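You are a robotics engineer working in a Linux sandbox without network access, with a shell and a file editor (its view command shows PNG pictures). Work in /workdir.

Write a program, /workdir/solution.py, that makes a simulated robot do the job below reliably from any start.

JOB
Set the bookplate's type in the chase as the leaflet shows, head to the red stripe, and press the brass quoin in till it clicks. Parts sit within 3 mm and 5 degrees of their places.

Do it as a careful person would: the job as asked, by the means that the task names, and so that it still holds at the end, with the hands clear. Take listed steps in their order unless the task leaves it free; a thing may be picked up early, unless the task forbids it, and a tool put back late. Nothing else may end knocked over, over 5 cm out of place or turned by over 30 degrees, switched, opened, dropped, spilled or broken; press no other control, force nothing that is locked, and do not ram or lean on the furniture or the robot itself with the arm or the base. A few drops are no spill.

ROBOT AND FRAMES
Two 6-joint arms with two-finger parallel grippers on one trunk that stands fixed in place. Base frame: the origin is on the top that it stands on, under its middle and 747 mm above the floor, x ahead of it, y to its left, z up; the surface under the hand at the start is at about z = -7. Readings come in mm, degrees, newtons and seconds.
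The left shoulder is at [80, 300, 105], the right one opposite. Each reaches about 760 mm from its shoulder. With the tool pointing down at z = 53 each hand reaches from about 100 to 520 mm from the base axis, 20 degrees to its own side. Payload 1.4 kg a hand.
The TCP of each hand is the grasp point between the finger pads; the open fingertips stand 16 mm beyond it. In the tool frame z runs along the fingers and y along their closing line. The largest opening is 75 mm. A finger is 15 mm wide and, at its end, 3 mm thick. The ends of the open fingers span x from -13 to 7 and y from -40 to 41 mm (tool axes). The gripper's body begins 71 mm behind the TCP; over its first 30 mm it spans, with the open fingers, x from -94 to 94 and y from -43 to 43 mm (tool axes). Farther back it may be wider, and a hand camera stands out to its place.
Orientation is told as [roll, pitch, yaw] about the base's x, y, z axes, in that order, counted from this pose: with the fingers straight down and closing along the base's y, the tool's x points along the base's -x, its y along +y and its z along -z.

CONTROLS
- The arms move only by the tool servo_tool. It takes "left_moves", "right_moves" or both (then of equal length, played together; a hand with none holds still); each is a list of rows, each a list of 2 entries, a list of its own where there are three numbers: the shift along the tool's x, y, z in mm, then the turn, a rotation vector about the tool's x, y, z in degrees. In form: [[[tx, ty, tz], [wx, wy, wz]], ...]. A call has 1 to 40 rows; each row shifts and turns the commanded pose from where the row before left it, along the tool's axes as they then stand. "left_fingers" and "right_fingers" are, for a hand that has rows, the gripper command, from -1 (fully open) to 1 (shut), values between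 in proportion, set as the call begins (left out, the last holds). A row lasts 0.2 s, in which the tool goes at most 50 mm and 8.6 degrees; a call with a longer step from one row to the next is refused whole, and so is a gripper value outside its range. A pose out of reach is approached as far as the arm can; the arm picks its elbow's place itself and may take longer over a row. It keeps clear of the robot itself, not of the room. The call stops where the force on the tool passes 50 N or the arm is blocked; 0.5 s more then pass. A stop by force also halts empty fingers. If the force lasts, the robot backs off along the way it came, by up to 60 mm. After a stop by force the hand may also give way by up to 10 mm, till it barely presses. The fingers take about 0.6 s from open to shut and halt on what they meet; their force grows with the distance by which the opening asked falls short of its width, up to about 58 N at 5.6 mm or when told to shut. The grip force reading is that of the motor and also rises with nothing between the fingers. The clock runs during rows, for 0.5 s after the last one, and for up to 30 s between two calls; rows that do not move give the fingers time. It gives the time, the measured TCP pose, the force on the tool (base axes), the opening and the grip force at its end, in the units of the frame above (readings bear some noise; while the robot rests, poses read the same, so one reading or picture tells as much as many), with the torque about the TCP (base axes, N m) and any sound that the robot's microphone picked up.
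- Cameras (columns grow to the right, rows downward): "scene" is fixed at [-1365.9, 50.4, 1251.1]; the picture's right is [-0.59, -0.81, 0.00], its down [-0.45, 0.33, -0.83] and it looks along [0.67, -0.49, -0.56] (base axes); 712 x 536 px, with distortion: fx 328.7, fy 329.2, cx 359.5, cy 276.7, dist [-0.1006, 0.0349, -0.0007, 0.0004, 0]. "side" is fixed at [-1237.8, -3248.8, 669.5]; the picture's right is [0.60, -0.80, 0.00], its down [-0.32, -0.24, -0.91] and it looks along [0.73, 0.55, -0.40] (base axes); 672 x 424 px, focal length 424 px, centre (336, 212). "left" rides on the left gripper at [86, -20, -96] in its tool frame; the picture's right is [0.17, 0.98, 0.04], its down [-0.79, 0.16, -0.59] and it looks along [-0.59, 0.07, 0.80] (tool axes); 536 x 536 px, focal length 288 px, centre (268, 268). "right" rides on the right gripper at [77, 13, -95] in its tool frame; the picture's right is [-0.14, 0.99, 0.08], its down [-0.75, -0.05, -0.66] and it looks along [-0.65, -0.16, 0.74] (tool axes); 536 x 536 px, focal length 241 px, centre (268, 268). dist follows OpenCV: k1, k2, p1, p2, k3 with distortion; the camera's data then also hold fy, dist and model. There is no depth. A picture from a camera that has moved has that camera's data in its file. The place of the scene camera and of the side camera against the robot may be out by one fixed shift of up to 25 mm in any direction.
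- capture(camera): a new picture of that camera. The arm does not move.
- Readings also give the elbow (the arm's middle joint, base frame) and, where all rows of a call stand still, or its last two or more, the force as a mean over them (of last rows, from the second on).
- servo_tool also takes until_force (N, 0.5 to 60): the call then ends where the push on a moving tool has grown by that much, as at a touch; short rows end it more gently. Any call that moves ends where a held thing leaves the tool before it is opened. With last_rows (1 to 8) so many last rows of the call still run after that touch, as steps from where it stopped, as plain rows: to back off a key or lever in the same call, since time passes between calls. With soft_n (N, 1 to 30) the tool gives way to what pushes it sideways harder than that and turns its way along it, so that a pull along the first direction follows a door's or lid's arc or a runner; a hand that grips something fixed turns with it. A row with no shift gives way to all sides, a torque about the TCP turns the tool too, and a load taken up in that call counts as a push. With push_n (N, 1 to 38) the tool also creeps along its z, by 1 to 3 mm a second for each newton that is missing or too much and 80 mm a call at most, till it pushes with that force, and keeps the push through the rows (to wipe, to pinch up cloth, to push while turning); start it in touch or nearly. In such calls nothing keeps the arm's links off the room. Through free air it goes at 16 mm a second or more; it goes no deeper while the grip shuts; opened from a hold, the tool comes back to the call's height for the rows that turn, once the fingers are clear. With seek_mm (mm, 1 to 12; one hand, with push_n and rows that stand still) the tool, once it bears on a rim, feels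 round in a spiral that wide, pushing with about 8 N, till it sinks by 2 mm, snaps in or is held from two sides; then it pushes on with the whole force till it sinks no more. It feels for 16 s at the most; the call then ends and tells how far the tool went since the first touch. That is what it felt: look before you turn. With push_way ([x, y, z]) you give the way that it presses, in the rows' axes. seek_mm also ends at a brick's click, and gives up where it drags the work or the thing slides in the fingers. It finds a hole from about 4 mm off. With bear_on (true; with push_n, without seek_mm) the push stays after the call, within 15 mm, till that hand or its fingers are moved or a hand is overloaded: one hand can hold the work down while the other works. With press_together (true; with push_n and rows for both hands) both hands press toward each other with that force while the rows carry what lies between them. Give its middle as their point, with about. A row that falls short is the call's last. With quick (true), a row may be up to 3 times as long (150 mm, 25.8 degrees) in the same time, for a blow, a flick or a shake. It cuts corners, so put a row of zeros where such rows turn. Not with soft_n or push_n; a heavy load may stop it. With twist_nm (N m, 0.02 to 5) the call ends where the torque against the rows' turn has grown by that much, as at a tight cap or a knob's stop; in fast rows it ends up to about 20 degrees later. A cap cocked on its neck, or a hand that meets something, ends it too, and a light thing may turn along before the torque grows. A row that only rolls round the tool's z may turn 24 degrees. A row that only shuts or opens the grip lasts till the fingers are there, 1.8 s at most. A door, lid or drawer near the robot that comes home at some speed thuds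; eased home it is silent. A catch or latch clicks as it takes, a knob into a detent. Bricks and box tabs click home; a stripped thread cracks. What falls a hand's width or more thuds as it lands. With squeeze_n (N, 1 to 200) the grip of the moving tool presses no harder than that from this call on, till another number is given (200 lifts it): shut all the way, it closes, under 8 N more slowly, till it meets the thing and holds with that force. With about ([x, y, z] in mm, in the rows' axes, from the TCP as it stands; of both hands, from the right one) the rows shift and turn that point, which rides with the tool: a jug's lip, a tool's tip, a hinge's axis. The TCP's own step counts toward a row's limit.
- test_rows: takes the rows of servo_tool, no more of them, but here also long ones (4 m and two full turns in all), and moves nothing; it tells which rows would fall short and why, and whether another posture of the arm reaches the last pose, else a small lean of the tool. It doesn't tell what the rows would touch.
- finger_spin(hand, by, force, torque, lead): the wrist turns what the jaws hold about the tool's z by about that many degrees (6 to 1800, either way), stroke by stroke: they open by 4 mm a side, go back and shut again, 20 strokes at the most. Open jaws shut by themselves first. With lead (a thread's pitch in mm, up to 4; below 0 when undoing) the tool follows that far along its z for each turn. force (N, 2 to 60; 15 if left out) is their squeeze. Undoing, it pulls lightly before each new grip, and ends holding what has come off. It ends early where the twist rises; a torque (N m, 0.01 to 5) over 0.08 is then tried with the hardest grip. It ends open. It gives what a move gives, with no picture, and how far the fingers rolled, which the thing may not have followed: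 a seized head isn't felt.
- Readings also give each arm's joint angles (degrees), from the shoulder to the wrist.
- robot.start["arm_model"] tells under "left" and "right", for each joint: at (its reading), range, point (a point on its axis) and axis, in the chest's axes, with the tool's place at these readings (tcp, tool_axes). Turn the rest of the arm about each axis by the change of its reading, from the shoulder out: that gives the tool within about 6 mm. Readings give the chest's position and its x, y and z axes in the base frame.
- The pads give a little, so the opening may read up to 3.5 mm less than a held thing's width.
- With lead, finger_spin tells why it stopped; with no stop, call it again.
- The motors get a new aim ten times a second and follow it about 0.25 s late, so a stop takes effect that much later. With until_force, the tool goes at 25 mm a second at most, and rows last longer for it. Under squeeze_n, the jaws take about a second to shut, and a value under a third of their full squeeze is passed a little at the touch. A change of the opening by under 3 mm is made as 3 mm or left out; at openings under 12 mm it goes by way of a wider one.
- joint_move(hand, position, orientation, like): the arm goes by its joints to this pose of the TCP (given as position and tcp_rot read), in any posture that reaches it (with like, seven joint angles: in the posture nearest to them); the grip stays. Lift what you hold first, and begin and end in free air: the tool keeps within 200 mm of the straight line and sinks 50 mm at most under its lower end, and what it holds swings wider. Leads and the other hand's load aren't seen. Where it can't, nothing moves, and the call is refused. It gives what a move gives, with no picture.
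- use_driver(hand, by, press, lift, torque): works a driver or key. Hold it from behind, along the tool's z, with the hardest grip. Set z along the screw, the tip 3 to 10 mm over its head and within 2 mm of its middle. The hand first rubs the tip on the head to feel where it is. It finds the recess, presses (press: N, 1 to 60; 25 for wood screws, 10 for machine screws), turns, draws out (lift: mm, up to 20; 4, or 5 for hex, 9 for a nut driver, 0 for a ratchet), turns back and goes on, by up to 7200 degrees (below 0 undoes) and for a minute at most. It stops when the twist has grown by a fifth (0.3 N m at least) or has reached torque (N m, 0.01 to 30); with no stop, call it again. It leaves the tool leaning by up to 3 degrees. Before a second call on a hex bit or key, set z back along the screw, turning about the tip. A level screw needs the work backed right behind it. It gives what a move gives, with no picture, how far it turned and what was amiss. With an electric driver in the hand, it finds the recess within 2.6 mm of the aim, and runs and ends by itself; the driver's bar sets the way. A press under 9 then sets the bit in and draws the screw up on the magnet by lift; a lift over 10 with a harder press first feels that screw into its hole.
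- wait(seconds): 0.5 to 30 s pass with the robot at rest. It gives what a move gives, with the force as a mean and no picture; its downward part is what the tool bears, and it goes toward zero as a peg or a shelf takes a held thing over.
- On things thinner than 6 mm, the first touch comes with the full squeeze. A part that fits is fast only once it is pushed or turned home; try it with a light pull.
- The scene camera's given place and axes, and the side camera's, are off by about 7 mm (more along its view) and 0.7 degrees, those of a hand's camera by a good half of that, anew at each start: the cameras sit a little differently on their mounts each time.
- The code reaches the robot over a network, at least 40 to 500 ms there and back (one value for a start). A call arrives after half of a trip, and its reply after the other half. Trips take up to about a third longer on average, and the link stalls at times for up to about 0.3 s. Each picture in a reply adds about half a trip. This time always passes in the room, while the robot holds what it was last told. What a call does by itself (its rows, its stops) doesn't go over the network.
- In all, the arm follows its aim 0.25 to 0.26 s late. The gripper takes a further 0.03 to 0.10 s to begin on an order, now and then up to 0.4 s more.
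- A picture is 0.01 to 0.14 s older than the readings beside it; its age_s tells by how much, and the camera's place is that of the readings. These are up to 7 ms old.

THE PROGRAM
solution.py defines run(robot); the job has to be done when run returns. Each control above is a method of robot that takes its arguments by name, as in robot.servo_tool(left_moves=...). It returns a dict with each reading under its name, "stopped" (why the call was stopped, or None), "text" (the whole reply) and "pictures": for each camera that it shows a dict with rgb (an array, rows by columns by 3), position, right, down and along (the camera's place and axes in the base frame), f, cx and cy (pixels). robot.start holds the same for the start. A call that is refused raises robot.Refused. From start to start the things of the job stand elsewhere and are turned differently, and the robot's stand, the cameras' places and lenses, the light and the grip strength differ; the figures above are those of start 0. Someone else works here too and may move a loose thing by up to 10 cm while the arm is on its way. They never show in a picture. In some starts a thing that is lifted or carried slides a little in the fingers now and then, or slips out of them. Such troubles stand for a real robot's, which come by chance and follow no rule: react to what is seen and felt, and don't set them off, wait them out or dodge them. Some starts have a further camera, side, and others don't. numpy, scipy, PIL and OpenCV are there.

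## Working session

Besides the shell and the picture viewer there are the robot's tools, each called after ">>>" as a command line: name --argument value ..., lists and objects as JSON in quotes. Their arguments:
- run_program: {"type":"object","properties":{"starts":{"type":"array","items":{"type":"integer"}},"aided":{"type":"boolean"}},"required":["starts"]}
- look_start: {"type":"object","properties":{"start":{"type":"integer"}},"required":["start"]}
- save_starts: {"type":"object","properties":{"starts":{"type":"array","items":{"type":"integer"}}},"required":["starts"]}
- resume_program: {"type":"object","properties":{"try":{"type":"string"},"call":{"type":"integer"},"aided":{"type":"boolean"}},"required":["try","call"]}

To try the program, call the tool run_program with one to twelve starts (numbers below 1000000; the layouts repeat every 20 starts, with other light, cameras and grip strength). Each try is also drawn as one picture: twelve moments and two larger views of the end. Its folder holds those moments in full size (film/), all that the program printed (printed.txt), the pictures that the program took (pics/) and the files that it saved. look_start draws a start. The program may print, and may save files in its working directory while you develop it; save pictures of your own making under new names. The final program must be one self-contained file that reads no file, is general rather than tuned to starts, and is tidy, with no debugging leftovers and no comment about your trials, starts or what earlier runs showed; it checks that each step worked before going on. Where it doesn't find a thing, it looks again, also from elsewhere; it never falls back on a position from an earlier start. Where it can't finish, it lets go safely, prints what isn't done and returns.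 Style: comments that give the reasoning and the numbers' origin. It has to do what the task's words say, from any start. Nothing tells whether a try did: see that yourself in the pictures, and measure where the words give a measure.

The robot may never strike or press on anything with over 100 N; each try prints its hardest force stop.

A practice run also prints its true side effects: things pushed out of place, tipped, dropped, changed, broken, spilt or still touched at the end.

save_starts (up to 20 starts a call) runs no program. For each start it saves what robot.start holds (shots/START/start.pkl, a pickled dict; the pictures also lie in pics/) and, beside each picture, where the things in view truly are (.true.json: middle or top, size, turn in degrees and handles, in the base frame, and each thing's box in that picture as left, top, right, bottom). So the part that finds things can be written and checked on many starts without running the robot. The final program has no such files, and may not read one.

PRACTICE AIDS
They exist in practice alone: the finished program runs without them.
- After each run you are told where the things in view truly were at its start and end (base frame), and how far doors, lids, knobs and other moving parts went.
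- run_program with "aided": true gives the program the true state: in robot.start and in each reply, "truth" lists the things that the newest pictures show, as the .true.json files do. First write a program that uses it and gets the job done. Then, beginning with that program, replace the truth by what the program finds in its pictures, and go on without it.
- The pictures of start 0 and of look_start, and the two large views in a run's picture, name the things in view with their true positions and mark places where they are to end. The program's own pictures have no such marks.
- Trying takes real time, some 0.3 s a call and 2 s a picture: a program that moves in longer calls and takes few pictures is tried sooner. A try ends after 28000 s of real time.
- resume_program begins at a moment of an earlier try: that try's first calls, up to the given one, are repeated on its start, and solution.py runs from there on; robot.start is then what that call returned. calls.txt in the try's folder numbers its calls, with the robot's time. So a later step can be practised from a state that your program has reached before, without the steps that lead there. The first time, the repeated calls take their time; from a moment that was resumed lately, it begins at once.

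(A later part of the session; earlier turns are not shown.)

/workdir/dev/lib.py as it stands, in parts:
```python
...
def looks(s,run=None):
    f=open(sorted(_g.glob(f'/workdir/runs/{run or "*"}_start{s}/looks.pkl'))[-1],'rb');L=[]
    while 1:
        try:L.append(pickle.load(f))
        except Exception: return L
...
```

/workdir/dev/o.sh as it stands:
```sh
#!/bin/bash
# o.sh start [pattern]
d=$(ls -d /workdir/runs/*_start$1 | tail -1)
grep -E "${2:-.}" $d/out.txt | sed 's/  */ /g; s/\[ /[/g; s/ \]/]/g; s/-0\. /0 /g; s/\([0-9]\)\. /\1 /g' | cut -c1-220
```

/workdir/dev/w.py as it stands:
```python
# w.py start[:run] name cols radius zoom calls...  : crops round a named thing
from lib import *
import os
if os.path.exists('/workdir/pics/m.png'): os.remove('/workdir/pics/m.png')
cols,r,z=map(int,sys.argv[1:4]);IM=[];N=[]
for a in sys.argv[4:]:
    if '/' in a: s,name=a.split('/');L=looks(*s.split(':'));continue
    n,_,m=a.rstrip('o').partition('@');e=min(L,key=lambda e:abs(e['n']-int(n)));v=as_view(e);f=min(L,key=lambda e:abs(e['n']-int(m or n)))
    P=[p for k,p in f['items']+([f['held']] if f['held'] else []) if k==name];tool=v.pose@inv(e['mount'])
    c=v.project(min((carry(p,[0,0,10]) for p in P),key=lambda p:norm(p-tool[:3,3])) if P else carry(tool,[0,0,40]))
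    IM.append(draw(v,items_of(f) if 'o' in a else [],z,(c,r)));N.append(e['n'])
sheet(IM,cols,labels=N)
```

>>> run_program --starts '[142,143,144,145,146,147,148,160,155,156,161,165]'

```text
start 142: the program ran to its end; ended at 1147 s after 613 calls; force stops 0; side effects: none; picture: runs/029_start142/film.png
truly, at the start (base frame, mm): type chase middle [357.0, -32.0, 10.0], turned 167.0 degrees; star block middle [367.0, 95.0, 10.0], turned 162.0 degrees; letter e block middle [445.0, -280.0, 10.0], turned -85.0 degrees; letter x block middle [333.0, 321.0, 10.0], turned -74.0 degrees; star block middle [246.0, -159.0, 10.0], turned -38.0 degrees; letter l block middle [525.0, 222.0, 10.0], turned 178.0 degrees; letter i block middle [234.0, 73.0, 10.0], turned 155.0 degrees; letter b block middle [285.0, 189.0, 10.0], turned 78.0 degrees; letter r block middle [481.0, -328.0, 10.0], turned 8.0 degrees; letter s block middle [531.0, 322.0, 10.0], turned 65.0 degrees; wooden reglet middle [144.0, -223.0, 8.0], turned 143.0 degrees; metal furniture bar middle [299.0, -248.0, 8.0], turned -103.0 degrees; spring quoin middle [407.0, -201.0, 6.0], turned -51.0 degrees; letter f block middle [447.0, 259.0, 15.0], turned -102.0 degrees; letter p block middle [397.0, 192.0, 11.0], turned -45.0 degrees; linen cloth middle [224.0, -435.0, 19.0], its own corners [[198.0, -420.0, -1.0], [110.0, -482.0, 15.0], [322.0, -505.0, -1.0], [266.0, -380.0, -1.0]], 25% lying open
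truly, at the end (base frame, mm): type chase middle [357.0, -32.0, 10.0], turned 167.0 degrees; star block middle [307.0, -59.0, 21.0], turned 167.0 degrees; letter e block middle [336.0, -66.0, 21.0], turned 167.0 degrees; letter x block middle [361.0, -72.0, 21.0], turned 167.0 degrees; star block middle [392.0, -79.0, 21.0], turned -13.0 degrees; letter l block middle [309.0, -16.0, 21.0], turned 167.0 degrees; letter i block middle [327.0, -20.0, 21.0], turned 167.0 degrees; letter b block middle [346.0, -25.0, 21.0], turned 167.0 degrees; letter r block middle [372.0, -31.0, 21.0], turned 167.0 degrees; letter i block middle [392.0, -36.0, 21.0], turned -13.0 degrees; letter s block middle [409.0, -40.0, 21.0], turned 167.0 degrees; wooden reglet middle [354.0, -48.0, 19.0], turned -13.0 degrees; metal furniture bar middle [365.0, -3.0, 19.0], turned -13.0 degrees; spring quoin middle [368.0, 14.0, 26.0], turned -13.0 degrees; linen cloth middle [225.0, -432.0, 15.0], its own corners [[189.0, -434.0, -1.0], [108.0, -474.0, 21.0], [322.0, -505.0, -1.0], [286.0, -354.0, -1.0]], 25% lying open; letter p block middle [397.0, 192.0, 11.0], turned -45.0 degrees

start 143: the program ran to its end; ended at 868 s after 532 calls; force stops 0; side effects: none; picture: runs/029_start143/film.png
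truly, at the start (base frame, mm): type chase middle [197.0, 12.0, 3.0], turned -92.0 degrees; star block middle [328.0, 270.0, 3.0], turned -92.0 degrees; letter e block middle [365.0, 200.0, 3.0], turned 38.0 degrees; letter x block middle [277.0, -394.0, 3.0], turned -109.0 degrees; star block middle [443.0, 15.0, 3.0], turned 93.0 degrees; letter l block middle [481.0, 117.0, 3.0], turned 159.0 degrees; letter i block middle [439.0, -114.0, 3.0], turned -57.0 degrees; letter b block middle [227.0, 154.0, 3.0], turned -175.0 degrees; letter r block middle [316.0, -219.0, 3.0], turned 66.0 degrees; wooden reglet middle [380.0, -416.0, 1.0], turned -144.0 degrees; metal furniture bar middle [389.0, -94.0, 1.0], turned 71.0 degrees; spring quoin middle [233.0, -167.0, -1.0], turned -175.0 degrees; letter f block middle [313.0, 168.0, 3.0], turned -121.0 degrees; letter p block middle [419.0, 72.0, 6.0], turned -83.0 degrees; bookplate leaflet middle [604.0, -141.0, 127.0], turned -101.0 degrees; linen cloth middle [242.0, -552.0, 12.0], its own corners [[215.0, -539.0, -9.0], [133.0, -608.0, 7.0], [346.0, -614.0, -9.0], [280.0, -493.0, -9.0]], 25% lying open
truly, at the end (base frame, mm): type chase middle [197.0, 12.0, 3.0], turned -92.0 degrees; star block middle [236.0, -35.0, 15.0], turned -92.0 degrees; letter e block middle [238.0, -3.0, 15.0], turned -92.0 degrees; letter x block middle [239.0, 24.0, 15.0], turned -92.0 degrees; star block middle [240.0, 58.0, 15.0], turned 88.0 degrees; letter l block middle [190.0, -41.0, 15.0], turned -92.0 degrees; letter i block middle [191.0, -22.0, 15.0], turned 88.0 degrees; letter b block middle [192.0, -1.0, 15.0], turned -92.0 degrees; letter r block middle [193.0, 28.0, 15.0], turned -92.0 degrees; wooden reglet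 middle [215.0, 12.0, 13.0], turned -92.0 degrees; metal furniture bar middle [165.0, 13.0, 13.0], turned 88.0 degrees; spring quoin middle [147.0, 14.0, 21.0], turned -92.0 degrees; letter f block middle [313.0, 168.0, 3.0], turned -121.0 degrees; linen cloth middle [242.0, -552.0, 12.0], its own corners [[215.0, -539.0, -9.0], [133.0, -608.0, 7.0], [346.0, -614.0, -9.0], [280.0, -493.0, -9.0]], 25% lying open; letter p block middle [419.0, 72.0, 6.0], turned -83.0 degrees; marble bookend middle [525.0, -603.0, 58.0], turned 42.0 degrees

start 144: the program ran to its end; ended at 832 s after 500 calls; force stops 0; side effects: none; picture: runs/029_start144/film.png
truly, at the start (base frame, mm): type chase middle [307.0, -78.0, 11.0], turned -105.0 degrees; star block middle [325.0, 304.0, 10.0], turned 167.0 degrees; letter e block middle [404.0, 221.0, 10.0], turned 179.0 degrees; letter x block middle [315.0, 93.0, 10.0], turned 28.0 degrees; star block middle [344.0, -257.0, 10.0], turned -51.0 degrees; letter l block middle [379.0, -358.0, 10.0], turned 92.0 degrees; letter i block middle [243.0, 196.0, 10.0], turned 74.0 degrees; letter b block middle [452.0, -49.0, 10.0], turned -172.0 degrees; letter r block middle [121.0, -20.0, 10.0], turned 179.0 degrees; letter i block middle [171.0, -214.0, 10.0], turned 33.0 degrees; letter s block middle [468.0, 37.0, 10.0], turned -12.0 degrees; wooden reglet middle [36.0, -80.0, 9.0], turned 169.0 degrees; metal furniture bar middle [257.0, -429.0, 9.0], turned 12.0 degrees; spring quoin middle [283.0, -302.0, 7.0], turned -103.0 degrees; letter f block middle [388.0, 160.0, 11.0], turned -113.0 degrees; letter p block middle [406.0, 91.0, 9.0], turned -74.0 degrees
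truly, at the end (base frame, mm): type chase middle [307.0, -78.0, 11.0], turned -105.0 degrees; star block middle [334.0, -133.0, 22.0], turned 75.0 degrees; letter e block middle [342.0, -102.0, 22.0], turned -105.0 degrees; letter x block middle [349.0, -76.0, 22.0], turned -105.0 degrees; star block middle [358.0, -44.0, 22.0], turned 75.0 degrees; letter l block middle [288.0, -130.0, 22.0], turned -105.0 degrees; letter i block middle [312.0, -41.0, 22.0], turned 75.0 degrees; letter b block middle [299.0, -90.0, 22.0], turned -105.0 degrees; letter r block middle [306.0, -63.0, 22.0], turned -105.0 degrees; letter i block middle [293.0, -110.0, 22.0], turned -105.0 degrees; letter s block middle [317.0, -24.0, 22.0], turned -105.0 degrees; wooden reglet middle [324.0, -82.0, 20.0], turned 75.0 degrees; metal furniture bar middle [276.0, -70.0, 20.0], turned -105.0 degrees; spring quoin middle [259.0, -65.0, 28.0], turned -105.0 degrees; linen cloth middle [168.0, -532.0, 19.0], its own corners [[142.0, -516.0, -1.0], [53.0, -575.0, 15.0], [264.0, -605.0, -1.0], [212.0, -478.0, -1.0]], 25% lying open; letter f block middle [388.0, 160.0, 11.0], turned -113.0 degrees

start 145: the program ran to its end; ended at 929 s after 515 calls; force stops 0; side effects: none; picture: runs/029_start145/film.png
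truly, at the start (base frame, mm): type chase middle [358.0, 73.0, 3.0], turned 174.0 degrees; star block middle [218.0, 340.0, 3.0], turned 122.0 degrees; letter e block middle [170.0, 191.0, 3.0], turned -116.0 degrees; letter x block middle [174.0, -216.0, 3.0], turned 154.0 degrees; letter i block middle [441.0, 456.0, 3.0], turned 23.0 degrees; letter b block middle [196.0, 107.0, 3.0], turned 22.0 degrees; letter r block middle [135.0, 399.0, 3.0], turned 150.0 degrees; letter i block middle [318.0, -253.0, 3.0], turned 62.0 degrees; letter s block middle [367.0, 366.0, 3.0], turned 170.0 degrees; wooden reglet middle [400.0, -164.0, 2.0], turned -94.0 degrees; metal furniture bar middle [194.0, -99.0, 2.0], turned 131.0 degrees; spring quoin middle [620.0, -131.0, -1.0], turned 136.0 degrees; letter p block middle [404.0, 238.0, 8.0], turned -137.0 degrees; linen cloth middle [326.0, -387.0, 12.0], its own corners [[297.0, -378.0, -9.0], [228.0, -460.0, 7.0], [439.0, -430.0, -9.0], [353.0, -322.0, -9.0]], 25% lying open; letter f block middle [288.0, 382.0, 3.0], turned -67.0 degrees; marble bookend middle [568.0, -295.0, 58.0], turned 140.0 degrees
truly, at the end (base frame, mm): type chase middle [358.0, 73.0, 3.0], turned 174.0 degrees; star block middle [306.0, 36.0, 15.0], turned 174.0 degrees; letter e block middle [339.0, 33.0, 15.0], turned 174.0 degrees; letter x block middle [367.0, 30.0, 15.0], turned 174.0 degrees; star block middle [401.0, 26.0, 15.0], turned 174.0 degrees; letter l block middle [303.0, 83.0, 15.0], turned 174.0 degrees; letter i block middle [323.0, 81.0, 15.0], turned -6.0 degrees; letter b block middle [344.0, 79.0, 15.0], turned 174.0 degrees; letter r block middle [374.0, 76.0, 15.0], turned 174.0 degrees; letter i block middle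 [396.0, 74.0, 15.0], turned 174.0 degrees; letter s block middle [415.0, 72.0, 15.0], turned 174.0 degrees; wooden reglet middle [356.0, 54.0, 13.0], turned -6.0 degrees; metal furniture bar middle [362.0, 105.0, 13.0], turned 174.0 degrees; spring quoin middle [363.0, 124.0, 21.0], turned -6.0 degrees; letter f block middle [288.0, 382.0, 3.0], turned -67.0 degrees; linen cloth middle [326.0, -387.0, 12.0], its own corners [[297.0, -378.0, -9.0], [228.0, -460.0, 7.0], [439.0, -430.0, -9.0], [353.0, -322.0, -9.0]], 25% lying open

start 146: the program ran to its end; ended at 806 s after 501 calls; force stops 0; side effects: none; picture: runs/029_start146/film.png
truly, at the start (base frame, mm): type chase middle [295.0, -90.0, 7.0], turned 5.0 degrees; letter e block middle [331.0, 274.0, 6.0], turned 134.0 degrees; star block middle [369.0, 199.0, 6.0], turned -128.0 degrees; letter i block middle [352.0, -252.0, 6.0], turned 157.0 degrees; letter s block middle [484.0, 235.0, 6.0], turned 103.0 degrees; wooden reglet middle [334.0, -377.0, 5.0], turned 54.0 degrees; metal furniture bar middle [613.0, -327.0, 5.0], turned 14.0 degrees; spring quoin middle [422.0, -389.0, 3.0], turned 124.0 degrees; glue bottle middle [561.0, 405.0, 83.0], turned -133.0 degrees; letter p block middle [409.0, 126.0, 8.0], turned -94.0 degrees; linen cloth middle [391.0, -532.0, 17.0], its own corners [[361.0, -527.0, -4.0], [302.0, -615.0, 12.0], [508.0, -562.0, -4.0], [411.0, -465.0, -4.0]], 25% lying open; marble bookend middle [182.0, -541.0, 63.0], turned 159.0 degrees; bookplate leaflet middle [639.0, -47.0, 120.0], turned -81.0 degrees; water jug middle [667.0, -523.0, 101.0], turned 49.0 degrees; sample book leaflet middle [468.0, 274.0, -235.0], turned -65.0 degrees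; wall shelf leaflet middle [555.0, -211.0, -235.0], turned -42.0 degrees
truly, at the end (base frame, mm): type chase middle [295.0, -90.0, 7.0], turned 5.0 degrees; star block middle [332.0, -51.0, 16.0], turned -175.0 degrees; letter e block middle [304.0, -54.0, 16.0], turned 5.0 degrees; letter x block middle [280.0, -56.0, 16.0], turned 5.0 degrees; star block middle [250.0, -58.0, 16.0], turned -175.0 degrees; letter l block middle [342.0, -91.0, 16.0], turned 5.0 degrees; letter i block middle [326.0, -92.0, 16.0], turned -175.0 degrees; letter b block middle [307.0, -93.0, 16.0], turned 5.0 degrees; letter r block middle [282.0, -95.0, 16.0], turned 5.0 degrees; letter i block middle [262.0, -97.0, 16.0], turned -175.0 degrees; letter s block middle [246.0, -98.0, 16.0], turned 5.0 degrees; wooden reglet middle [293.0, -75.0, 15.0], turned 5.0 degrees; metal furniture bar middle [297.0, -118.0, 15.0], turned 5.0 degrees; spring quoin middle [298.0, -134.0, 22.0], turned -176.0 degrees; marble bookend middle [182.0, -541.0, 63.0], turned 159.0 degrees; letter f block middle [327.0, 162.0, 13.0], turned -121.0 degrees

start 147: the program ran to its end; ended at 812 s after 501 calls; force stops 0; side effects: none; picture: runs/029_start147/film.png
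truly, at the start (base frame, mm): type chase middle [358.0, -100.0, 6.0], turned -85.0 degrees; star block middle [267.0, 37.0, 6.0], turned 147.0 degrees; letter e block middle [205.0, -41.0, 6.0], turned -62.0 degrees; letter x block middle [370.0, 161.0, 6.0], turned -10.0 degrees; star block middle [175.0, 87.0, 6.0], turned 19.0 degrees; letter l block middle [264.0, 271.0, 6.0], turned -7.0 degrees; letter i block middle [361.0, 30.0, 6.0], turned 57.0 degrees; letter b block middle [294.0, -307.0, 6.0], turned 31.0 degrees; letter r block middle [474.0, -409.0, 6.0], turned -75.0 degrees; letter i block middle [208.0, 185.0, 6.0], turned 3.0 degrees; letter s block middle [345.0, 88.0, 6.0], turned 19.0 degrees; wooden reglet middle [206.0, -207.0, 4.0], turned 171.0 degrees; metal furniture bar middle [398.0, -259.0, 4.0], turned -18.0 degrees; spring quoin middle [578.0, -349.0, 2.0], turned 82.0 degrees; letter f block middle [265.0, 180.0, 12.0], turned -137.0 degrees; letter p block middle [420.0, 104.0, 5.0], turned -32.0 degrees
truly, at the end (base frame, mm): type chase middle [358.0, -100.0, 6.0], turned -85.0 degrees; star block middle [401.0, -140.0, 16.0], turned 95.0 degrees; letter e block middle [398.0, -110.0, 16.0], turned -85.0 degrees; letter x block middle [395.0, -84.0, 16.0], turned -85.0 degrees; star block middle [392.0, -53.0, 16.0], turned 95.0 degrees; letter l block middle [359.0, -152.0, 16.0], turned -85.0 degrees; letter i block middle [351.0, -66.0, 16.0], turned 95.0 degrees; letter b block middle [355.0, -114.0, 16.0], turned -85.0 degrees; letter r block middle [353.0, -87.0, 16.0], turned -85.0 degrees; letter i block middle [357.0, -134.0, 16.0], turned 95.0 degrees; letter s block middle [349.0, -49.0, 16.0], turned -85.0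 degrees; wooden reglet middle [375.0, -98.0, 15.0], turned -85.0 degrees; metal furniture bar middle [329.0, -103.0, 15.0], turned 95.0 degrees; spring quoin middle [311.0, -104.0, 22.0], turned -84.0 degrees; letter f block middle [265.0, 180.0, 12.0], turned -137.0 degrees; linen cloth middle [404.0, -552.0, 15.0], its own corners [[374.0, -547.0, -5.0], [316.0, -637.0, 10.0], [521.0, -580.0, -5.0], [422.0, -485.0, -5.0]], 25% lying open

start 148: the program ran to its end; ended at 977 s after 536 calls; force stops 0; side effects: none; picture: runs/029_start148/film.png
truly, at the start (base frame, mm): type chase middle [355.0, -144.0, 7.0], turned 1.0 degrees; star block middle [362.0, -386.0, 6.0], turned -71.0 degrees; letter i block middle [353.0, 255.0, 6.0], turned 92.0 degrees; letter b block middle [418.0, 181.0, 6.0], turned 120.0 degrees; wooden reglet middle [229.0, -394.0, 5.0], turned 3.0 degrees; metal furniture bar middle [178.0, -45.0, 5.0], turned -57.0 degrees; spring quoin middle [425.0, -311.0, 3.0], turned -71.0 degrees; letter f block middle [325.0, 158.0, 7.0], turned -109.0 degrees; letter p block middle [445.0, 130.0, 7.0], turned -148.0 degrees; linen cloth middle [316.0, -533.0, 16.0], its own corners [[287.0, -524.0, -4.0], [217.0, -606.0, 12.0], [428.0, -577.0, -4.0], [343.0, -469.0, -4.0]], 25% lying open; bookplate leaflet middle [591.0, 15.0, 118.0], turned -98.0 degrees; wall shelf leaflet middle [443.0, -273.0, -237.0], turned -83.0 degrees; sample book leaflet middle [533.0, 207.0, -237.0], turned -80.0 degrees
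truly, at the end (base frame, mm): type chase middle [355.0, -144.0, 7.0], turned 1.0 degrees; star block middle [312.0, -109.0, 17.0], turned -179.0 degrees; star block middle [396.0, -107.0, 17.0], turned 1.0 degrees; letter l block middle [404.0, -147.0, 17.0], turned 1.0 degrees; letter i block middle [322.0, -149.0, 17.0], turned 2.0 degrees; letter b block middle [368.0, -148.0, 17.0], turned 1.0 degrees; letter r block middle [342.0, -149.0, 17.0], turned 1.0 degrees; letter i block middle [387.0, -148.0, 17.0], turned 1.0 degrees; letter s block middle [305.0, -150.0, 17.0], turned 1.0 degrees; wooden reglet middle [355.0, -128.0, 15.0], turned 1.0 degrees; metal furniture bar middle [356.0, -173.0, 15.0], turned -179.0 degrees; spring quoin middle [357.0, -189.0, 22.0], turned -178.0 degrees; linen cloth middle [316.0, -533.0, 16.0], its own corners [[287.0, -524.0, -4.0], [217.0, -606.0, 12.0], [428.0, -577.0, -4.0], [343.0, -469.0, -4.0]], 25% lying open; letter f block middle [325.0, 158.0, 7.0], turned -109.0 degrees

start 160: the program ran to its end; ended at 765 s after 472 calls; force stops 0; side effects: none; picture: runs/029_start160/film.png
truly, at the start (base frame, mm): type chase middle [335.0, -98.0, 4.0], turned -75.0 degrees; star block middle [151.0, -6.0, 4.0], turned -70.0 degrees; letter e block middle [199.0, 121.0, 4.0], turned 127.0 degrees; letter x block middle [254.0, 42.0, 4.0], turned 27.0 degrees; star block middle [231.0, -312.0, 4.0], turned -127.0 degrees; letter l block middle [185.0, 343.0, 4.0], turned 54.0 degrees; letter i block middle [399.0, 266.0, 4.0], turned -26.0 degrees; letter b block middle [121.0, 164.0, 4.0], turned 69.0 degrees; letter r block middle [296.0, 286.0, 4.0], turned -86.0 degrees; letter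 i block middle [509.0, -332.0, 4.0], turned -60.0 degrees; letter s block middle [139.0, -81.0, 4.0], turned -153.0 degrees; wooden reglet middle [380.0, -218.0, 3.0], turned -159.0 degrees; metal furniture bar middle [521.0, -210.0, 3.0], turned -74.0 degrees; spring quoin middle [454.0, -38.0, 1.0], turned 106.0 degrees; letter f block middle [334.0, 217.0, 9.0], turned -77.0 degrees; letter p block middle [329.0, 160.0, 4.0], turned -103.0 degrees
truly, at the end (base frame, mm): type chase middle [335.0, -98.0, 4.0], turned -75.0 degrees; star block middle [380.0, -128.0, 14.0], turned -75.0 degrees; letter e block middle [373.0, -100.0, 14.0], turned -75.0 degrees; letter x block middle [367.0, -78.0, 14.0], turned -75.0 degrees; star block middle [359.0, -49.0, 14.0], turned -75.0 degrees; letter l block middle [344.0, -145.0, 14.0], turned -75.0 degrees; letter b block middle [334.0, -111.0, 14.0], turned -75.0 degrees; letter r block middle [328.0, -86.0, 14.0], turned -75.0 degrees; letter s block middle [318.0, -52.0, 14.0], turned -75.0 degrees; wooden reglet middle [350.0, -93.0, 13.0], turned -75.0 degrees; metal furniture bar middle [309.0, -106.0, 13.0], turned 105.0 degrees; spring quoin middle [293.0, -110.0, 19.0], turned -75.0 degrees; letter f block middle [334.0, 217.0, 9.0], turned -77.0 degrees; letter p block middle [329.0, 160.0, 4.0], turned -103.0 degrees; linen cloth middle [414.0, -525.0, 14.0], its own corners [[384.0, -521.0, -6.0], [329.0, -613.0, 9.0], [532.0, -549.0, -6.0], [430.0, -457.0, -6.0]], 25% lying open

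start 155: the program ran to its end; ended at 785 s after 467 calls; force stops 0; side effects: none; picture: runs/029_start155/film.png
truly, at the start (base frame, mm): type chase middle [306.0, -68.0, 12.0], turned -75.0 degrees; star block middle [205.0, 57.0, 12.0], turned -158.0 degrees; letter e block middle [256.0, 111.0, 12.0], turned -92.0 degrees; letter x block middle [15.0, 168.0, 12.0], turned -76.0 degrees; star block middle [393.0, -298.0, 12.0], turned 0.0 degrees; letter l block middle [240.0, 344.0, 12.0], turned 91.0 degrees; letter i block middle [116.0, 52.0, 12.0], turned 69.0 degrees; letter b block middle [151.0, -63.0, 12.0], turned 116.0 degrees; letter r block middle [171.0, 141.0, 12.0], turned 7.0 degrees; letter i block middle [490.0, -427.0, 12.0], turned -46.0 degrees; letter s block middle [215.0, 249.0, 12.0], turned 159.0 degrees; wooden reglet middle [155.0, -195.0, 11.0], turned 106.0 degrees; metal furniture bar middle [380.0, -247.0, 11.0], turned -164.0 degrees; spring quoin middle [545.0, -288.0, 8.0], turned -45.0 degrees; letter p block middle [330.0, 138.0, 11.0], turned -123.0 degrees; letter f block middle [260.0, 203.0, 10.0], turned -86.0 degrees
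truly, at the end (base frame, mm): type chase middle [306.0, -68.0, 12.0], turned -75.0 degrees; star block middle [334.0, -12.0, 24.0], turned 105.0 degrees; letter e block middle [350.0, -72.0, 24.0], turned -75.0 degrees; letter x block middle [343.0, -45.0, 24.0], turned -75.0 degrees; star block middle [358.0, -104.0, 24.0], turned 105.0 degrees; letter l block middle [315.0, -122.0, 24.0], turned -75.0 degrees; letter i block middle [292.0, -33.0, 24.0], turned 105.0 degrees; letter b block middle [305.0, -83.0, 24.0], turned -75.0 degrees; letter r block middle [298.0, -55.0, 24.0], turned -75.0 degrees; letter i block middle [310.0, -103.0, 24.0], turned 105.0 degrees; letter s block middle [287.0, -15.0, 24.0], turned -75.0 degrees; wooden reglet middle [324.0, -63.0, 22.0], turned 105.0 degrees; metal furniture bar middle [275.0, -76.0, 22.0], turned -75.0 degrees; spring quoin middle [257.0, -81.0, 30.0], turned -75.0 degrees; glue bottle middle [170.0, -417.0, 87.0], turned 17.0 degrees; letter f block middle [260.0, 203.0, 10.0], turned -86.0 degrees

start 156: the program ran to its end; ended at 1068 s after 554 calls; force stops 0; side effects: none; picture: runs/029_start156/film.png
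truly, at the start (base frame, mm): type chase middle [288.0, 115.0, 7.0], turned -114.0 degrees; star block middle [281.0, -155.0, 6.0], turned 63.0 degrees; letter e block middle [88.0, 162.0, 6.0], turned 91.0 degrees; letter x block middle [11.0, 436.0, 6.0], turned -35.0 degrees; star block middle [241.0, 577.0, 6.0], turned 69.0 degrees; letter l block middle [273.0, 408.0, 6.0], turned -151.0 degrees; letter i block middle [164.0, -87.0, 6.0], turned 166.0 degrees; letter r block middle [215.0, 275.0, 6.0], turned 94.0 degrees; letter i block middle [141.0, 3.0, 6.0], turned 113.0 degrees; letter s block middle [60.0, -147.0, 6.0], turned 160.0 degrees; wooden reglet middle [483.0, -140.0, 5.0], turned -79.0 degrees; metal furniture bar middle [324.0, -59.0, 5.0], turned -166.0 degrees; spring quoin middle [389.0, -158.0, 3.0], turned -155.0 degrees; letter p block middle [339.0, 278.0, 7.0], turned -98.0 degrees; bookplate leaflet middle [519.0, 167.0, 118.0], turned -88.0 degrees; linen cloth middle [262.0, -353.0, 16.0], its own corners [[233.0, -345.0, -4.0], [165.0, -427.0, 12.0], [375.0, -394.0, -4.0], [288.0, -288.0, -4.0]], 25% lying open
truly, at the end (base frame, mm): type chase middle [288.0, 115.0, 7.0], turned -114.0 degrees; star block middle [339.0, 139.0, 17.0], turned -114.0 degrees; letter e block middle [317.0, 89.0, 17.0], turned -114.0 degrees; letter x block middle [327.0, 111.0, 17.0], turned -114.0 degrees; star block middle [305.0, 63.0, 17.0], turned 66.0 degrees; letter l block middle [265.0, 72.0, 17.0], turned -114.0 degrees; letter i block middle [272.0, 88.0, 17.0], turned 66.0 degrees; letter b block middle [280.0, 106.0, 17.0], turned -114.0 degrees; letter r block middle [290.0, 129.0, 17.0], turned -114.0 degrees; letter i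 block middle [298.0, 147.0, 17.0], turned 66.0 degrees; letter s block middle [305.0, 162.0, 17.0], turned -114.0 degrees; wooden reglet middle [304.0, 109.0, 15.0], turned -114.0 degrees; metal furniture bar middle [262.0, 126.0, 15.0], turned -114.0 degrees; spring quoin middle [248.0, 133.0, 22.0], turned 66.0 degrees; linen cloth middle [262.0, -353.0, 16.0], its own corners [[233.0, -345.0, -4.0], [165.0, -427.0, 12.0], [375.0, -394.0, -4.0], [288.0, -288.0, -4.0]], 25% lying open; letter f block middle [218.0, 423.0, 7.0], turned -91.0 degrees

start 161: the program ran to its end; ended at 998 s after 593 calls; force stops 1, the hardest at 54 N; side effects: none; picture: runs/029_start161/film.png
truly, at the start (base frame, mm): type chase middle [168.0, -9.0, 2.0], turned -88.0 degrees; star block middle [444.0, -257.0, 1.0], turned -143.0 degrees; letter e block middle [304.0, 237.0, 1.0], turned -42.0 degrees; letter x block middle [234.0, 421.0, 1.0], turned -132.0 degrees; star block middle [23.0, 455.0, 1.0], turned -97.0 degrees; letter l block middle [355.0, 524.0, 1.0], turned 161.0 degrees; letter i block middle [158.0, 169.0, 1.0], turned -150.0 degrees; letter b block middle [340.0, 376.0, 1.0], turned -21.0 degrees; letter r block middle [369.0, 104.0, 1.0], turned -114.0 degrees; letter i block middle [143.0, 244.0, 1.0], turned -27.0 degrees; letter s block middle [395.0, -222.0, 1.0], turned -27.0 degrees; wooden reglet middle [309.0, 101.0, 0.0], turned 95.0 degrees; metal furniture bar middle [270.0, -197.0, 0.0], turned -83.0 degrees; spring quoin middle [381.0, -138.0, -2.0], turned 153.0 degrees; letter p block middle [382.0, 273.0, 7.0], turned -109.0 degrees; marble bookend middle [477.0, -435.0, 58.0], turned -49.0 degrees
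truly, at the end (base frame, mm): type chase middle [168.0, -9.0, 2.0], turned -88.0 degrees; star block middle [203.0, 34.0, 12.0], turned -88.0 degrees; letter e block middle [204.0, -20.0, 12.0], turned -88.0 degrees; letter x block middle [204.0, 4.0, 12.0], turned -88.0 degrees; star block middle [205.0, -49.0, 12.0], turned -88.0 degrees; letter l block middle [165.0, -57.0, 12.0], turned -88.0 degrees; letter i block middle [163.0, 24.0, 12.0], turned 92.0 degrees; letter b block middle [164.0, -21.0, 12.0], turned -88.0 degrees; letter r block middle [163.0, 4.0, 12.0], turned -88.0 degrees; letter i block middle [165.0, -40.0, 12.0], turned -88.0 degrees; letter s block middle [162.0, 40.0, 12.0], turned -88.0 degrees; wooden reglet middle [184.0, -8.0, 10.0], turned 92.0 degrees; metal furniture bar middle [140.0, -9.0, 10.0], turned 92.0 degrees; spring quoin middle [123.0, -10.0, 17.0], turned 92.0 degrees; linen cloth middle [259.0, -368.0, 11.0], its own corners [[230.0, -359.0, -9.0], [159.0, -439.0, 7.0], [370.0, -414.0, -9.0], [287.0, -305.0, -9.0]], 25% lying open; letter f block middle [249.0, 296.0, 0.0], turned -112.0 degrees

start 165: the program ran to its end; ended at 1185 s after 564 calls; force stops 0; side effects: none; picture: runs/029_start165/film.png
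truly, at the start (base frame, mm): type chase middle [358.0, 73.0, 3.0], turned 174.0 degrees; star block middle [218.0, 340.0, 3.0], turned 122.0 degrees; letter e block middle [170.0, 191.0, 3.0], turned -116.0 degrees; letter x block middle [174.0, -216.0, 3.0], turned 154.0 degrees; letter l block middle [341.0, -64.0, 3.0], turned 163.0 degrees; letter i block middle [441.0, 456.0, 3.0], turned 23.0 degrees; letter b block middle [196.0, 107.0, 3.0], turned 22.0 degrees; letter r block middle [135.0, 399.0, 3.0], turned 150.0 degrees; letter i block middle [318.0, -253.0, 3.0], turned 62.0 degrees; letter s block middle [367.0, 366.0, 3.0], turned 170.0 degrees; wooden reglet middle [400.0, -164.0, 2.0], turned -94.0 degrees; metal furniture bar middle [194.0, -99.0, 2.0], turned 131.0 degrees; spring quoin middle [620.0, -131.0, -1.0], turned 136.0 degrees; letter p block middle [404.0, 238.0, 8.0], turned -137.0 degrees; linen cloth middle [326.0, -387.0, 12.0], its own corners [[297.0, -378.0, -9.0], [228.0, -460.0, 7.0], [439.0, -430.0, -9.0], [353.0, -322.0, -9.0]], 25% lying open; letter f block middle [288.0, 382.0, 3.0], turned -67.0 degrees
truly, at the end (base frame, mm): type chase middle [358.0, 73.0, 3.0], turned 174.0 degrees; star block middle [401.0, 26.0, 15.0], turned 174.0 degrees; letter e block middle [339.0, 33.0, 15.0], turned 174.0 degrees; letter x block middle [367.0, 30.0, 15.0], turned 174.0 degrees; star block middle [306.0, 36.0, 15.0], turned 174.0 degrees; letter l block middle [303.0, 83.0, 15.0], turned 174.0 degrees; letter i block middle [323.0, 81.0, 15.0], turned -6.0 degrees; letter b block middle [344.0, 79.0, 15.0], turned 174.0 degrees; letter r block middle [374.0, 76.0, 15.0], turned 174.0 degrees; letter i block middle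 [396.0, 74.0, 15.0], turned 174.0 degrees; letter s block middle [415.0, 72.0, 15.0], turned 174.0 degrees; wooden reglet middle [356.0, 54.0, 13.0], turned -6.0 degrees; metal furniture bar middle [362.0, 106.0, 13.0], turned 174.0 degrees; spring quoin middle [363.0, 124.0, 21.0], turned -6.0 degrees; letter f block middle [288.0, 382.0, 3.0], turned -67.0 degrees; linen cloth middle [326.0, -387.0, 12.0], its own corners [[297.0, -378.0, -9.0], [228.0, -460.0, 7.0], [439.0, -430.0, -9.0], [353.0, -322.0, -9.0]], 25% lying open
```

```bash
cd /workdir; cat > dev/s.sh <<'EOF'
#!/bin/bash
for s in "$@"; do echo "== $s click $(/workdir/dev/o.sh $s 'press.*True' | wc -l)"; /workdir/dev/o.sh $s 'Trouble|shove|leant' | sed "s/Trouble Trouble//; s/'//g; s/; the commanded pose is now the measured one//" | cut -c1-190; done
EOF
chmod +x dev/s.sh; dev/s.sh 142 143 144 145 146 147 148 160 155 156 161 165; dev/o.sh 161 'short|press'; dev/o.sh 142 'route|plan.*right|put'
```

```text
== 142 click 1
 62 128 (the X is not where it was) [advance, bring_on, see_loose]
116 222 (the E does not stand as it was set) [advance, set_in, see_forme]
126 273 (the E is not where it was) [advance, bring_on, see_loose]
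166 363 shove E inf 10.66
166 363 shove E inf 10.66
341 669 (the I is not where it was) [advance, bring_on, see_loose]
350 692 (the I is not where it was) [advance, bring_on, see_loose]
== 143 click 1
 88 173 (the right arm fell short: stopped in row 10 (right hand): the held thing left the tool) [advance, set_in, go, travel, travel, follow]
136 266 (the E is not where it was) [advance, bring_on, see_loose]
== 144 click 1
 58 125 (the X is not where it was) [advance, bring_on, see_loose]
== 145 click 1
 36 91 (the star is not where it was) [advance, bring_on, see_loose]
424 713 shove quoin 10.11 inf
424 713 shove quoin 10.11 inf
434 743 shove quoin 10.36 4.12
436 751 shove quoin 10.36 4.12
440 767 ("a pose is out of the right arms reach") [advance, bring_on, take, steer, move, reading_for]
447 786 shove quoin 10.29 5.74
449 796 shove quoin 10.29 5.74
== 146 click 1
== 147 click 1
290 470 (the I is not where it was) [advance, bring_on, see_loose]
== 148 click 1
222 442 (the right arm fell short: None) [advance, bring_on, take, steer, move, follow]
== 160 click 1
== 155 click 1
100 185 (the E is no longer under the hand) [advance, bring_on, take]
317 530 shove I 6.65 4.38
322 547 shove I 7.06 4.24
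== 156 click 1
 56 132 shove X 25.23 4.32
 56 132 shove X 25.23 4.32
123 257 (the left arm fell short: stopped in row 40 (left hand): the held thing left the tool) [advance, set_in, go, travel, travel, follow]
308 646 (the right arm fell short: stopped in row 5 (right hand): the held thing left the tool) [advance, bring_on, put_down, go, travel, travel, 
== 161 click 1
114 203 (the E is not where it was) [advance, bring_on, see_loose]
535 902 (the left arm fell short: stopped in row 12 (left hand): the force on the tool passed its limit at 54 N (the readings are from after the stop)) [advan
== 165 click 1
111 239 (the left arm fell short: stopped in row 6 (left hand): the held thing left the tool) [advance, bring_on, put_down, go, travel, travel, fo
441 869 shove quoin 10.77 inf
441 869 shove quoin 10.77 inf
444 881 shove quoin 11.44 inf
444 881 shove quoin 11.44 inf
450 894 (the right arm fell short: None) [advance, bring_on, shove, move, follow]
485 968 shove quoin 10.49 4.33
487 999 shove quoin 10.0 4.28
491 1015 (the quoin is no longer under the hand) [advance, bring_on, take]
495 1028 shove quoin 9.99 5.73
497 1035 shove quoin 9.99 5.73
529 893 press 5 [-0.4, -0.8, 8.6] False
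531 895 press 10 [-0.4, -2.7, 16.0] False
533 899 press 15 [-2.6, 3.9, 26.8] False
535 902 short 24.03 0.31 [-77.84 1.03 128.19 25.09 -4.79 -11.91] [-78.09 -0.78 124.21 30.62 -4.57 -11.71] ['head pan, tilt: [18.9, 65.4]', 'stops so far: 1, the hardest at 54 N', 'stopped in row 12 (left hand): the force
535 902 Trouble Trouble('the left arm fell short: stopped in row 12 (left hand): the force on the tool passed its limit at 54 N (the readings are from after the stop); the commanded pose is now the measured one') ['advan
578 974 press 5 [1.3, -6.9, 7.9] False
580 976 press 10 [0.1, -6.3, 20.0] False
582 978 press 15 [0.6, -8.2, 26.5] True
 34 61 plan star right 0.92 take 0.4 goal 0 0 16.0
 92 183 plan E right 0.64 take 0.31 goal 0 0 16.0
166 363 plan E right 13.22 take 10.66 [150 -90.] 4 -12 16.0
166 363 plan E right 13.22 take 10.66 [150 -90.] 4 -12 16.0
167 368 route 32.76 6.66
180 382 put 0.46 (np.int64(0), np.int64(0))
180 382 route 17.63 5.82
187 395 plan E right 1.14 take 0.05 goal 0 0 16.0
210 428 plan star right 0.89 take 0.35 goal 0 0 16.0
232 462 plan reglet right 2.36 take 1.05 goal 0 0 16.0
293 569 put 0.23 (np.int64(0), np.int64(0))
300 584 plan S right 0.62 take 0.15 goal 0 0 16.0
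331 643 put 0.13 (np.int64(0), np.int64(0))
338 656 plan I right 0.47 take 0.13 goal 0 0 16.0
348 687 plan I right 0.58 take 0.25 goal 0 0 16.0
358 714 plan I right 1.58 take 0.04 [190 -160.] 0 0 16.0
370 736 put 0.05 (np.int64(0), np.int64(0))
377 748 plan I right 0.49 take 0.14 goal 0 0 16.0
397 777 plan R right 1.62 take 0.2 [190 -160.] 0 0 16.0
406 795 put 0.08 (np.int64(0), np.int64(0))
413 810 plan R right 0.3 take 0.06 goal 0 0 16.0
457 879 plan I right 0.37 take 0.13 goal 0 0 16.0
502 953 plan bar right 1.97 take 1.08 goal 0 0 16.0
555 1037 plan quoin right 4.11 take 0.86 [160 90.] 0 0 16.0
564 1058 put 1.49 (np.int64(3), np.int64(0))
```

```bash
cd /workdir; dev/o.sh 161 | awk '$1>=505 && $1<=585' | cut -c1-150; echo; dev/o.sh 142 | awk '$1>=92 && $1<=185' | cut -c1-150;  cd dev; python3 w.py 6 110 1 161/quoin 519o 526o 528o 532o 534o 579o 142/E 104o 108o 112o 116o 119o 126o
```

```text
505 866 see quoin True [-1.5 1.5 0 0 0 0.2] 0.64
512 873 took quoin 0.7 [1.1 0 -0.3 0.3 -0.6 -0.2] -0.55
515 878 at [3 -7.9 34.1 0.6 0.5 0.3] lag [-0.2 -0.4 0.4]
518 881 slip [2.4 -0.1 -6.6 0.1 -1.8 0.3] 0.38 0.61 4.81 6.5
518 881 at [5.3 0.4 20.4 0.1 -7.6 0.4] lag [1 0.2 0.2]
520 883 at [2.8 -2.4 27.4 0 -6 -0.3] lag [0.3 -0.1 -0.8]
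522 884 at [3.2 -0.6 27.1 0.1 -6 0.1] lag [-0.2 0.4 -0.3]
526 890 at [-3.8 -1.4 8.3 -0.2 -0.3 -0.4] lag [0.6 0.6 -0.6]
528 892 at [-1.6 -1.3 5.7 -0.3 -0.2 -0.1] lag [0.8 0.5 -3.2]
529 893 press 5 [-0.4, -0.8, 8.6] False
530 893 at [-0.5 -1.3 4.2 -0.2 -0.3 0.] lag [0.3 0.4 -3.6]
531 895 press 10 [-0.4, -2.7, 16.0] False
532 895 slip [-5.7 0 3 -0.1 10 -0.1] 0.49 0.68 4.15 6.5
532 895 at [-4 -1.2 4.1 -0.3 9.1 -0.] lag [-1.8 0.4 -6.7]
533 899 press 15 [-2.6, 3.9, 26.8] False
534 899 slip [-5.7 -0.3 3.6 -0.1 9.5 -0.3] 0.52 0.72 4.99 6.5
534 899 at [-3.9 -1.5 5.9 -0.1 8.2 -0.3] lag [0.2 1.4 -8.8]
535 902 short 24.03 0.31 [-77.84 1.03 128.19 25.09 -4.79 -11.91] [-78.09 -0.78 124.21 30.62 -4.57 -11.71] ['head pan, tilt: [18.9, 65.4]', 'stops so f
535 902 Trouble Trouble('the left arm fell short: stopped in row 12 (left hand): the force on the tool passed its limit at 54 N (the readings are from
536 904 put -1.12 (np.int64(0), np.int64(156))
538 908 slip [-5.3 0 0.9 -0.4 10.4 0.3] 0.53 0.72 5.8 6.7
550 935 gone []
550 935 forme star -0.8 -0.3 0 (0.8) X -0.7 -0.3 -0 (0.7) E -0.5 -0.3 0 (0.7) star -0.6 -0.2 -0 (0.8) reglet -0.5 0.4 -1 (0.8) S -0.7 -0.4 -0 (0.7) I 
550 935 stock 0.93 quoin:0.67 missing [] lumps 8
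550 935 plan quoin left 1.57 take 0.1 goal 0 0 16.0
553 944 see quoin True [-1 1.3 0 0 0 0.2] 0.61
559 951 took quoin 0.74 [-0.6 -0.4 -0.3 0.1 0.5 0.4] -0.55
562 957 at [3.4 -8.9 36.5 0.3 0.2 0.4] lag [-0.2 -0.1 -0.9]
564 959 at [2 1 26.2 0.1 -5.7 0.2] lag [-0.1 0.6 0.5]
568 962 at [3.7 -2.3 27.1 0.2 -5.8 -0.2] lag [-0.6 0.3 -0.5]
571 964 at [2.9 -1.6 26.4 0.2 -5.6 -0.] lag [-0.3 1.1 0.5]
575 970 slip [6.2 0 4.1 -0.2 -19.8 -0.4] 0.61 0.72 6.25 6.5
575 970 at [-0.8 -0.9 5.6 0.4 -0.6 0.] lag [-1.6 -0.3 1.1]
577 972 slip [6.2 0 4.2 0.1 -19.9 -0.5] 0.62 0.72 6.23 6.5
577 972 at [0 -0.7 2.9 0.2 -0.7 0.1] lag [-0.9 -0.2 -0.4]
578 974 press 5 [1.3, -6.9, 7.9] False
579 974 at [-0.5 -0.8 0.7 0.2 -0.6 0.1] lag [-0.5 -0.2 -2.3]
580 976 press 10 [0.1, -6.3, 20.0] False
581 976 at [-0.6 -0.9 0.5 0.1 -0.9 0.] lag [0.3 0.4 -8.2]
582 978 press 15 [0.6, -8.2, 26.5] True
584 979 at [0.1 -1 -0.7 0.2 -0.3 -0.] lag [-0.1 0 -3.1]

 92 183 forme star -0.8 -10.1 -0 (0.8) X -0.6 -9.5 0 (0.7)
 92 183 plan E right 0.64 take 0.31 goal 0 0 16.0
 95 194 see E True [-0.4 -0.1 0 0 0 0.1] 0.71
103 202 took E 0.66 [-0.5 -0.3 -0.2 0.1 -0.6 0.4] -0.94
106 209 at [3.8 -7.6 41.3 0.1 -0.3 0.5] lag [-0.1 0.4 -1.7]
108 211 at [2.9 -8.6 30 0.4 -0.3 0.2] lag [0.1 0.6 -1.7]
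112 216 at [-0.7 -8.1 -0.2 -0.1 -1.3 0.2] lag [-2.1 0.3 -2.6]
116 222 forme star -0.8 -10.1 -0 (0.3) X -0.6 -9.5 0 (0.2) E -0.7 -8.1 0 (0.2)
116 222 Trouble Trouble('the E does not stand as it was set') ['advance', 'set_in', 'see_forme']
123 240 gone []
123 240 forme star -0.6 -10.0 0 (0.8) X -0.2 -8.5 1 (0.8) E -0.7 -8.1 0 (0.3)
123 240 stock 0.98 quoin:0.75[0 1 -0.] E:0.53[0 -1 -0.] missing [] lumps 2
123 240 plan E left 4.43 take 0.58 [130 90.] 0 0 16.0
126 273 see E True [7.6 0 -7.6 0 11.2 -0.] 0.05
126 273 Trouble Trouble('the E is not where it was') ['advance', 'bring_on', 'see_loose']
133 289 gone []
133 289 forme star -0.6 -10.2 -0 (0.8) X -0.4 -8.7 1 (0.6)
133 289 stock 0.98 quoin:0.75[0 1 -0.] missing ['E'] lumps 3
166 363 gone []
166 363 forme star -0.5 -10.0 0 (0.8) X -0.2 -8.4 1 (0.8)
166 363 stock 0.98 quoin:0.75[0 1 -0.] missing [] lumps 2
166 363 shove E inf 10.66
166 363 plan E right 13.22 take 10.66 [150 -90.] 4 -12 16.0
166 363 shove E inf 10.66
166 363 plan E right 13.22 take 10.66 [150 -90.] 4 -12 16.0
167 368 route 32.76 6.66
169 370 see E True [-0.3 0.1 0 0 0 -0.7] 0.8
178 380 took E 0.78 [-0.1 -0.1 -0.1 0.2 -0.3 0.4] 1.76
180 382 roll 12.0 -> 12.0
180 382 put 0.46 (np.int64(0), np.int64(0))
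180 382 route 17.63 5.82
```

View /workdir/pics/m.png

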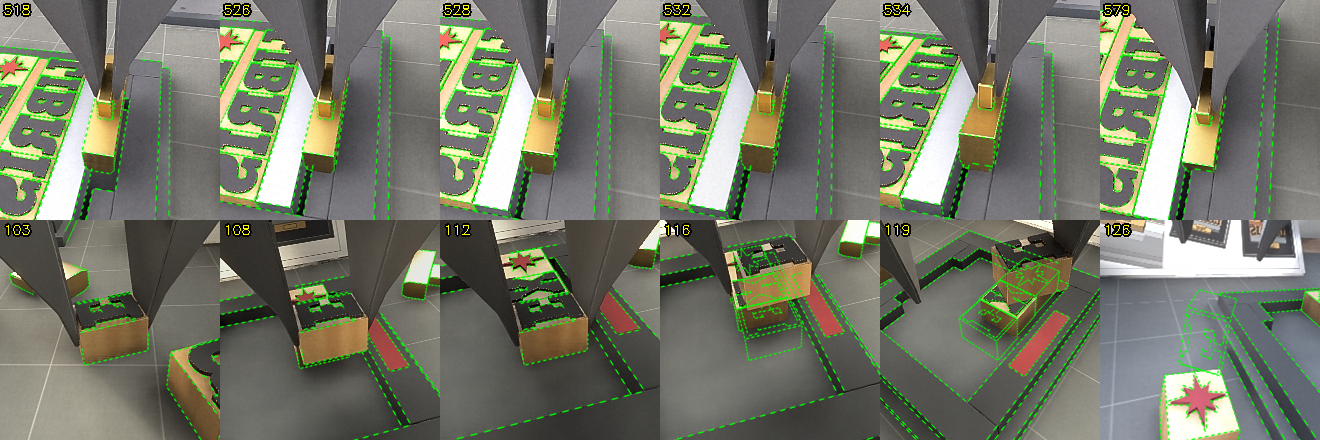

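```bash
cd /workdir/dev; cat > t40.py <<'EOF'
from lib import *
print([(e['n'],e['opening']) for e in looks(142) if 90<e['n']<135], looks(142)[30]['scale']*34.2)
EOF
python3 t40.py; python3 w.py 3 70 3 142/E 112 116 119@116; ls ../runs/029_start142/pics | sed -n '100,125p' | tr '\n' ' '; sed -n 111,119p ../runs/029_start142/calls.txt
```

```text
[(92, 38.6), (95, 49.7), (97, 49.7), (103, 32.6), (106, 32.6), (108, 32.6), (112, 32.6), (116, 38.6), (119, 74.6), (121, 74.6), (123, 74.6), (126, 38.6), (129, 74.6), (131, 74.6), (133, 74.6)] 33.54091363869946
156_left.png 158_left.json 158_left.png 161_left.json 161_left.png 165_left.json 165_left.png 167_left.json 167_left.png 169_left.json 169_left.png 171_left.json 171_left.png 174_left.json 174_left.png 176_left.json 176_left.png 178_left.json 178_left.png 180_left.json 180_left.png 182_right.json 182_right.png 184_right.json 184_right.png 187_right.json 111 216.5 s servo_tool
112 216.7 s capture
113 218.7 s servo_tool
114 220.6 s servo_tool
115 222.1 s servo_tool
116 222.3 s capture
117 223.7 s servo_tool
118 226.6 s servo_tool
119 226.8 s capture
```

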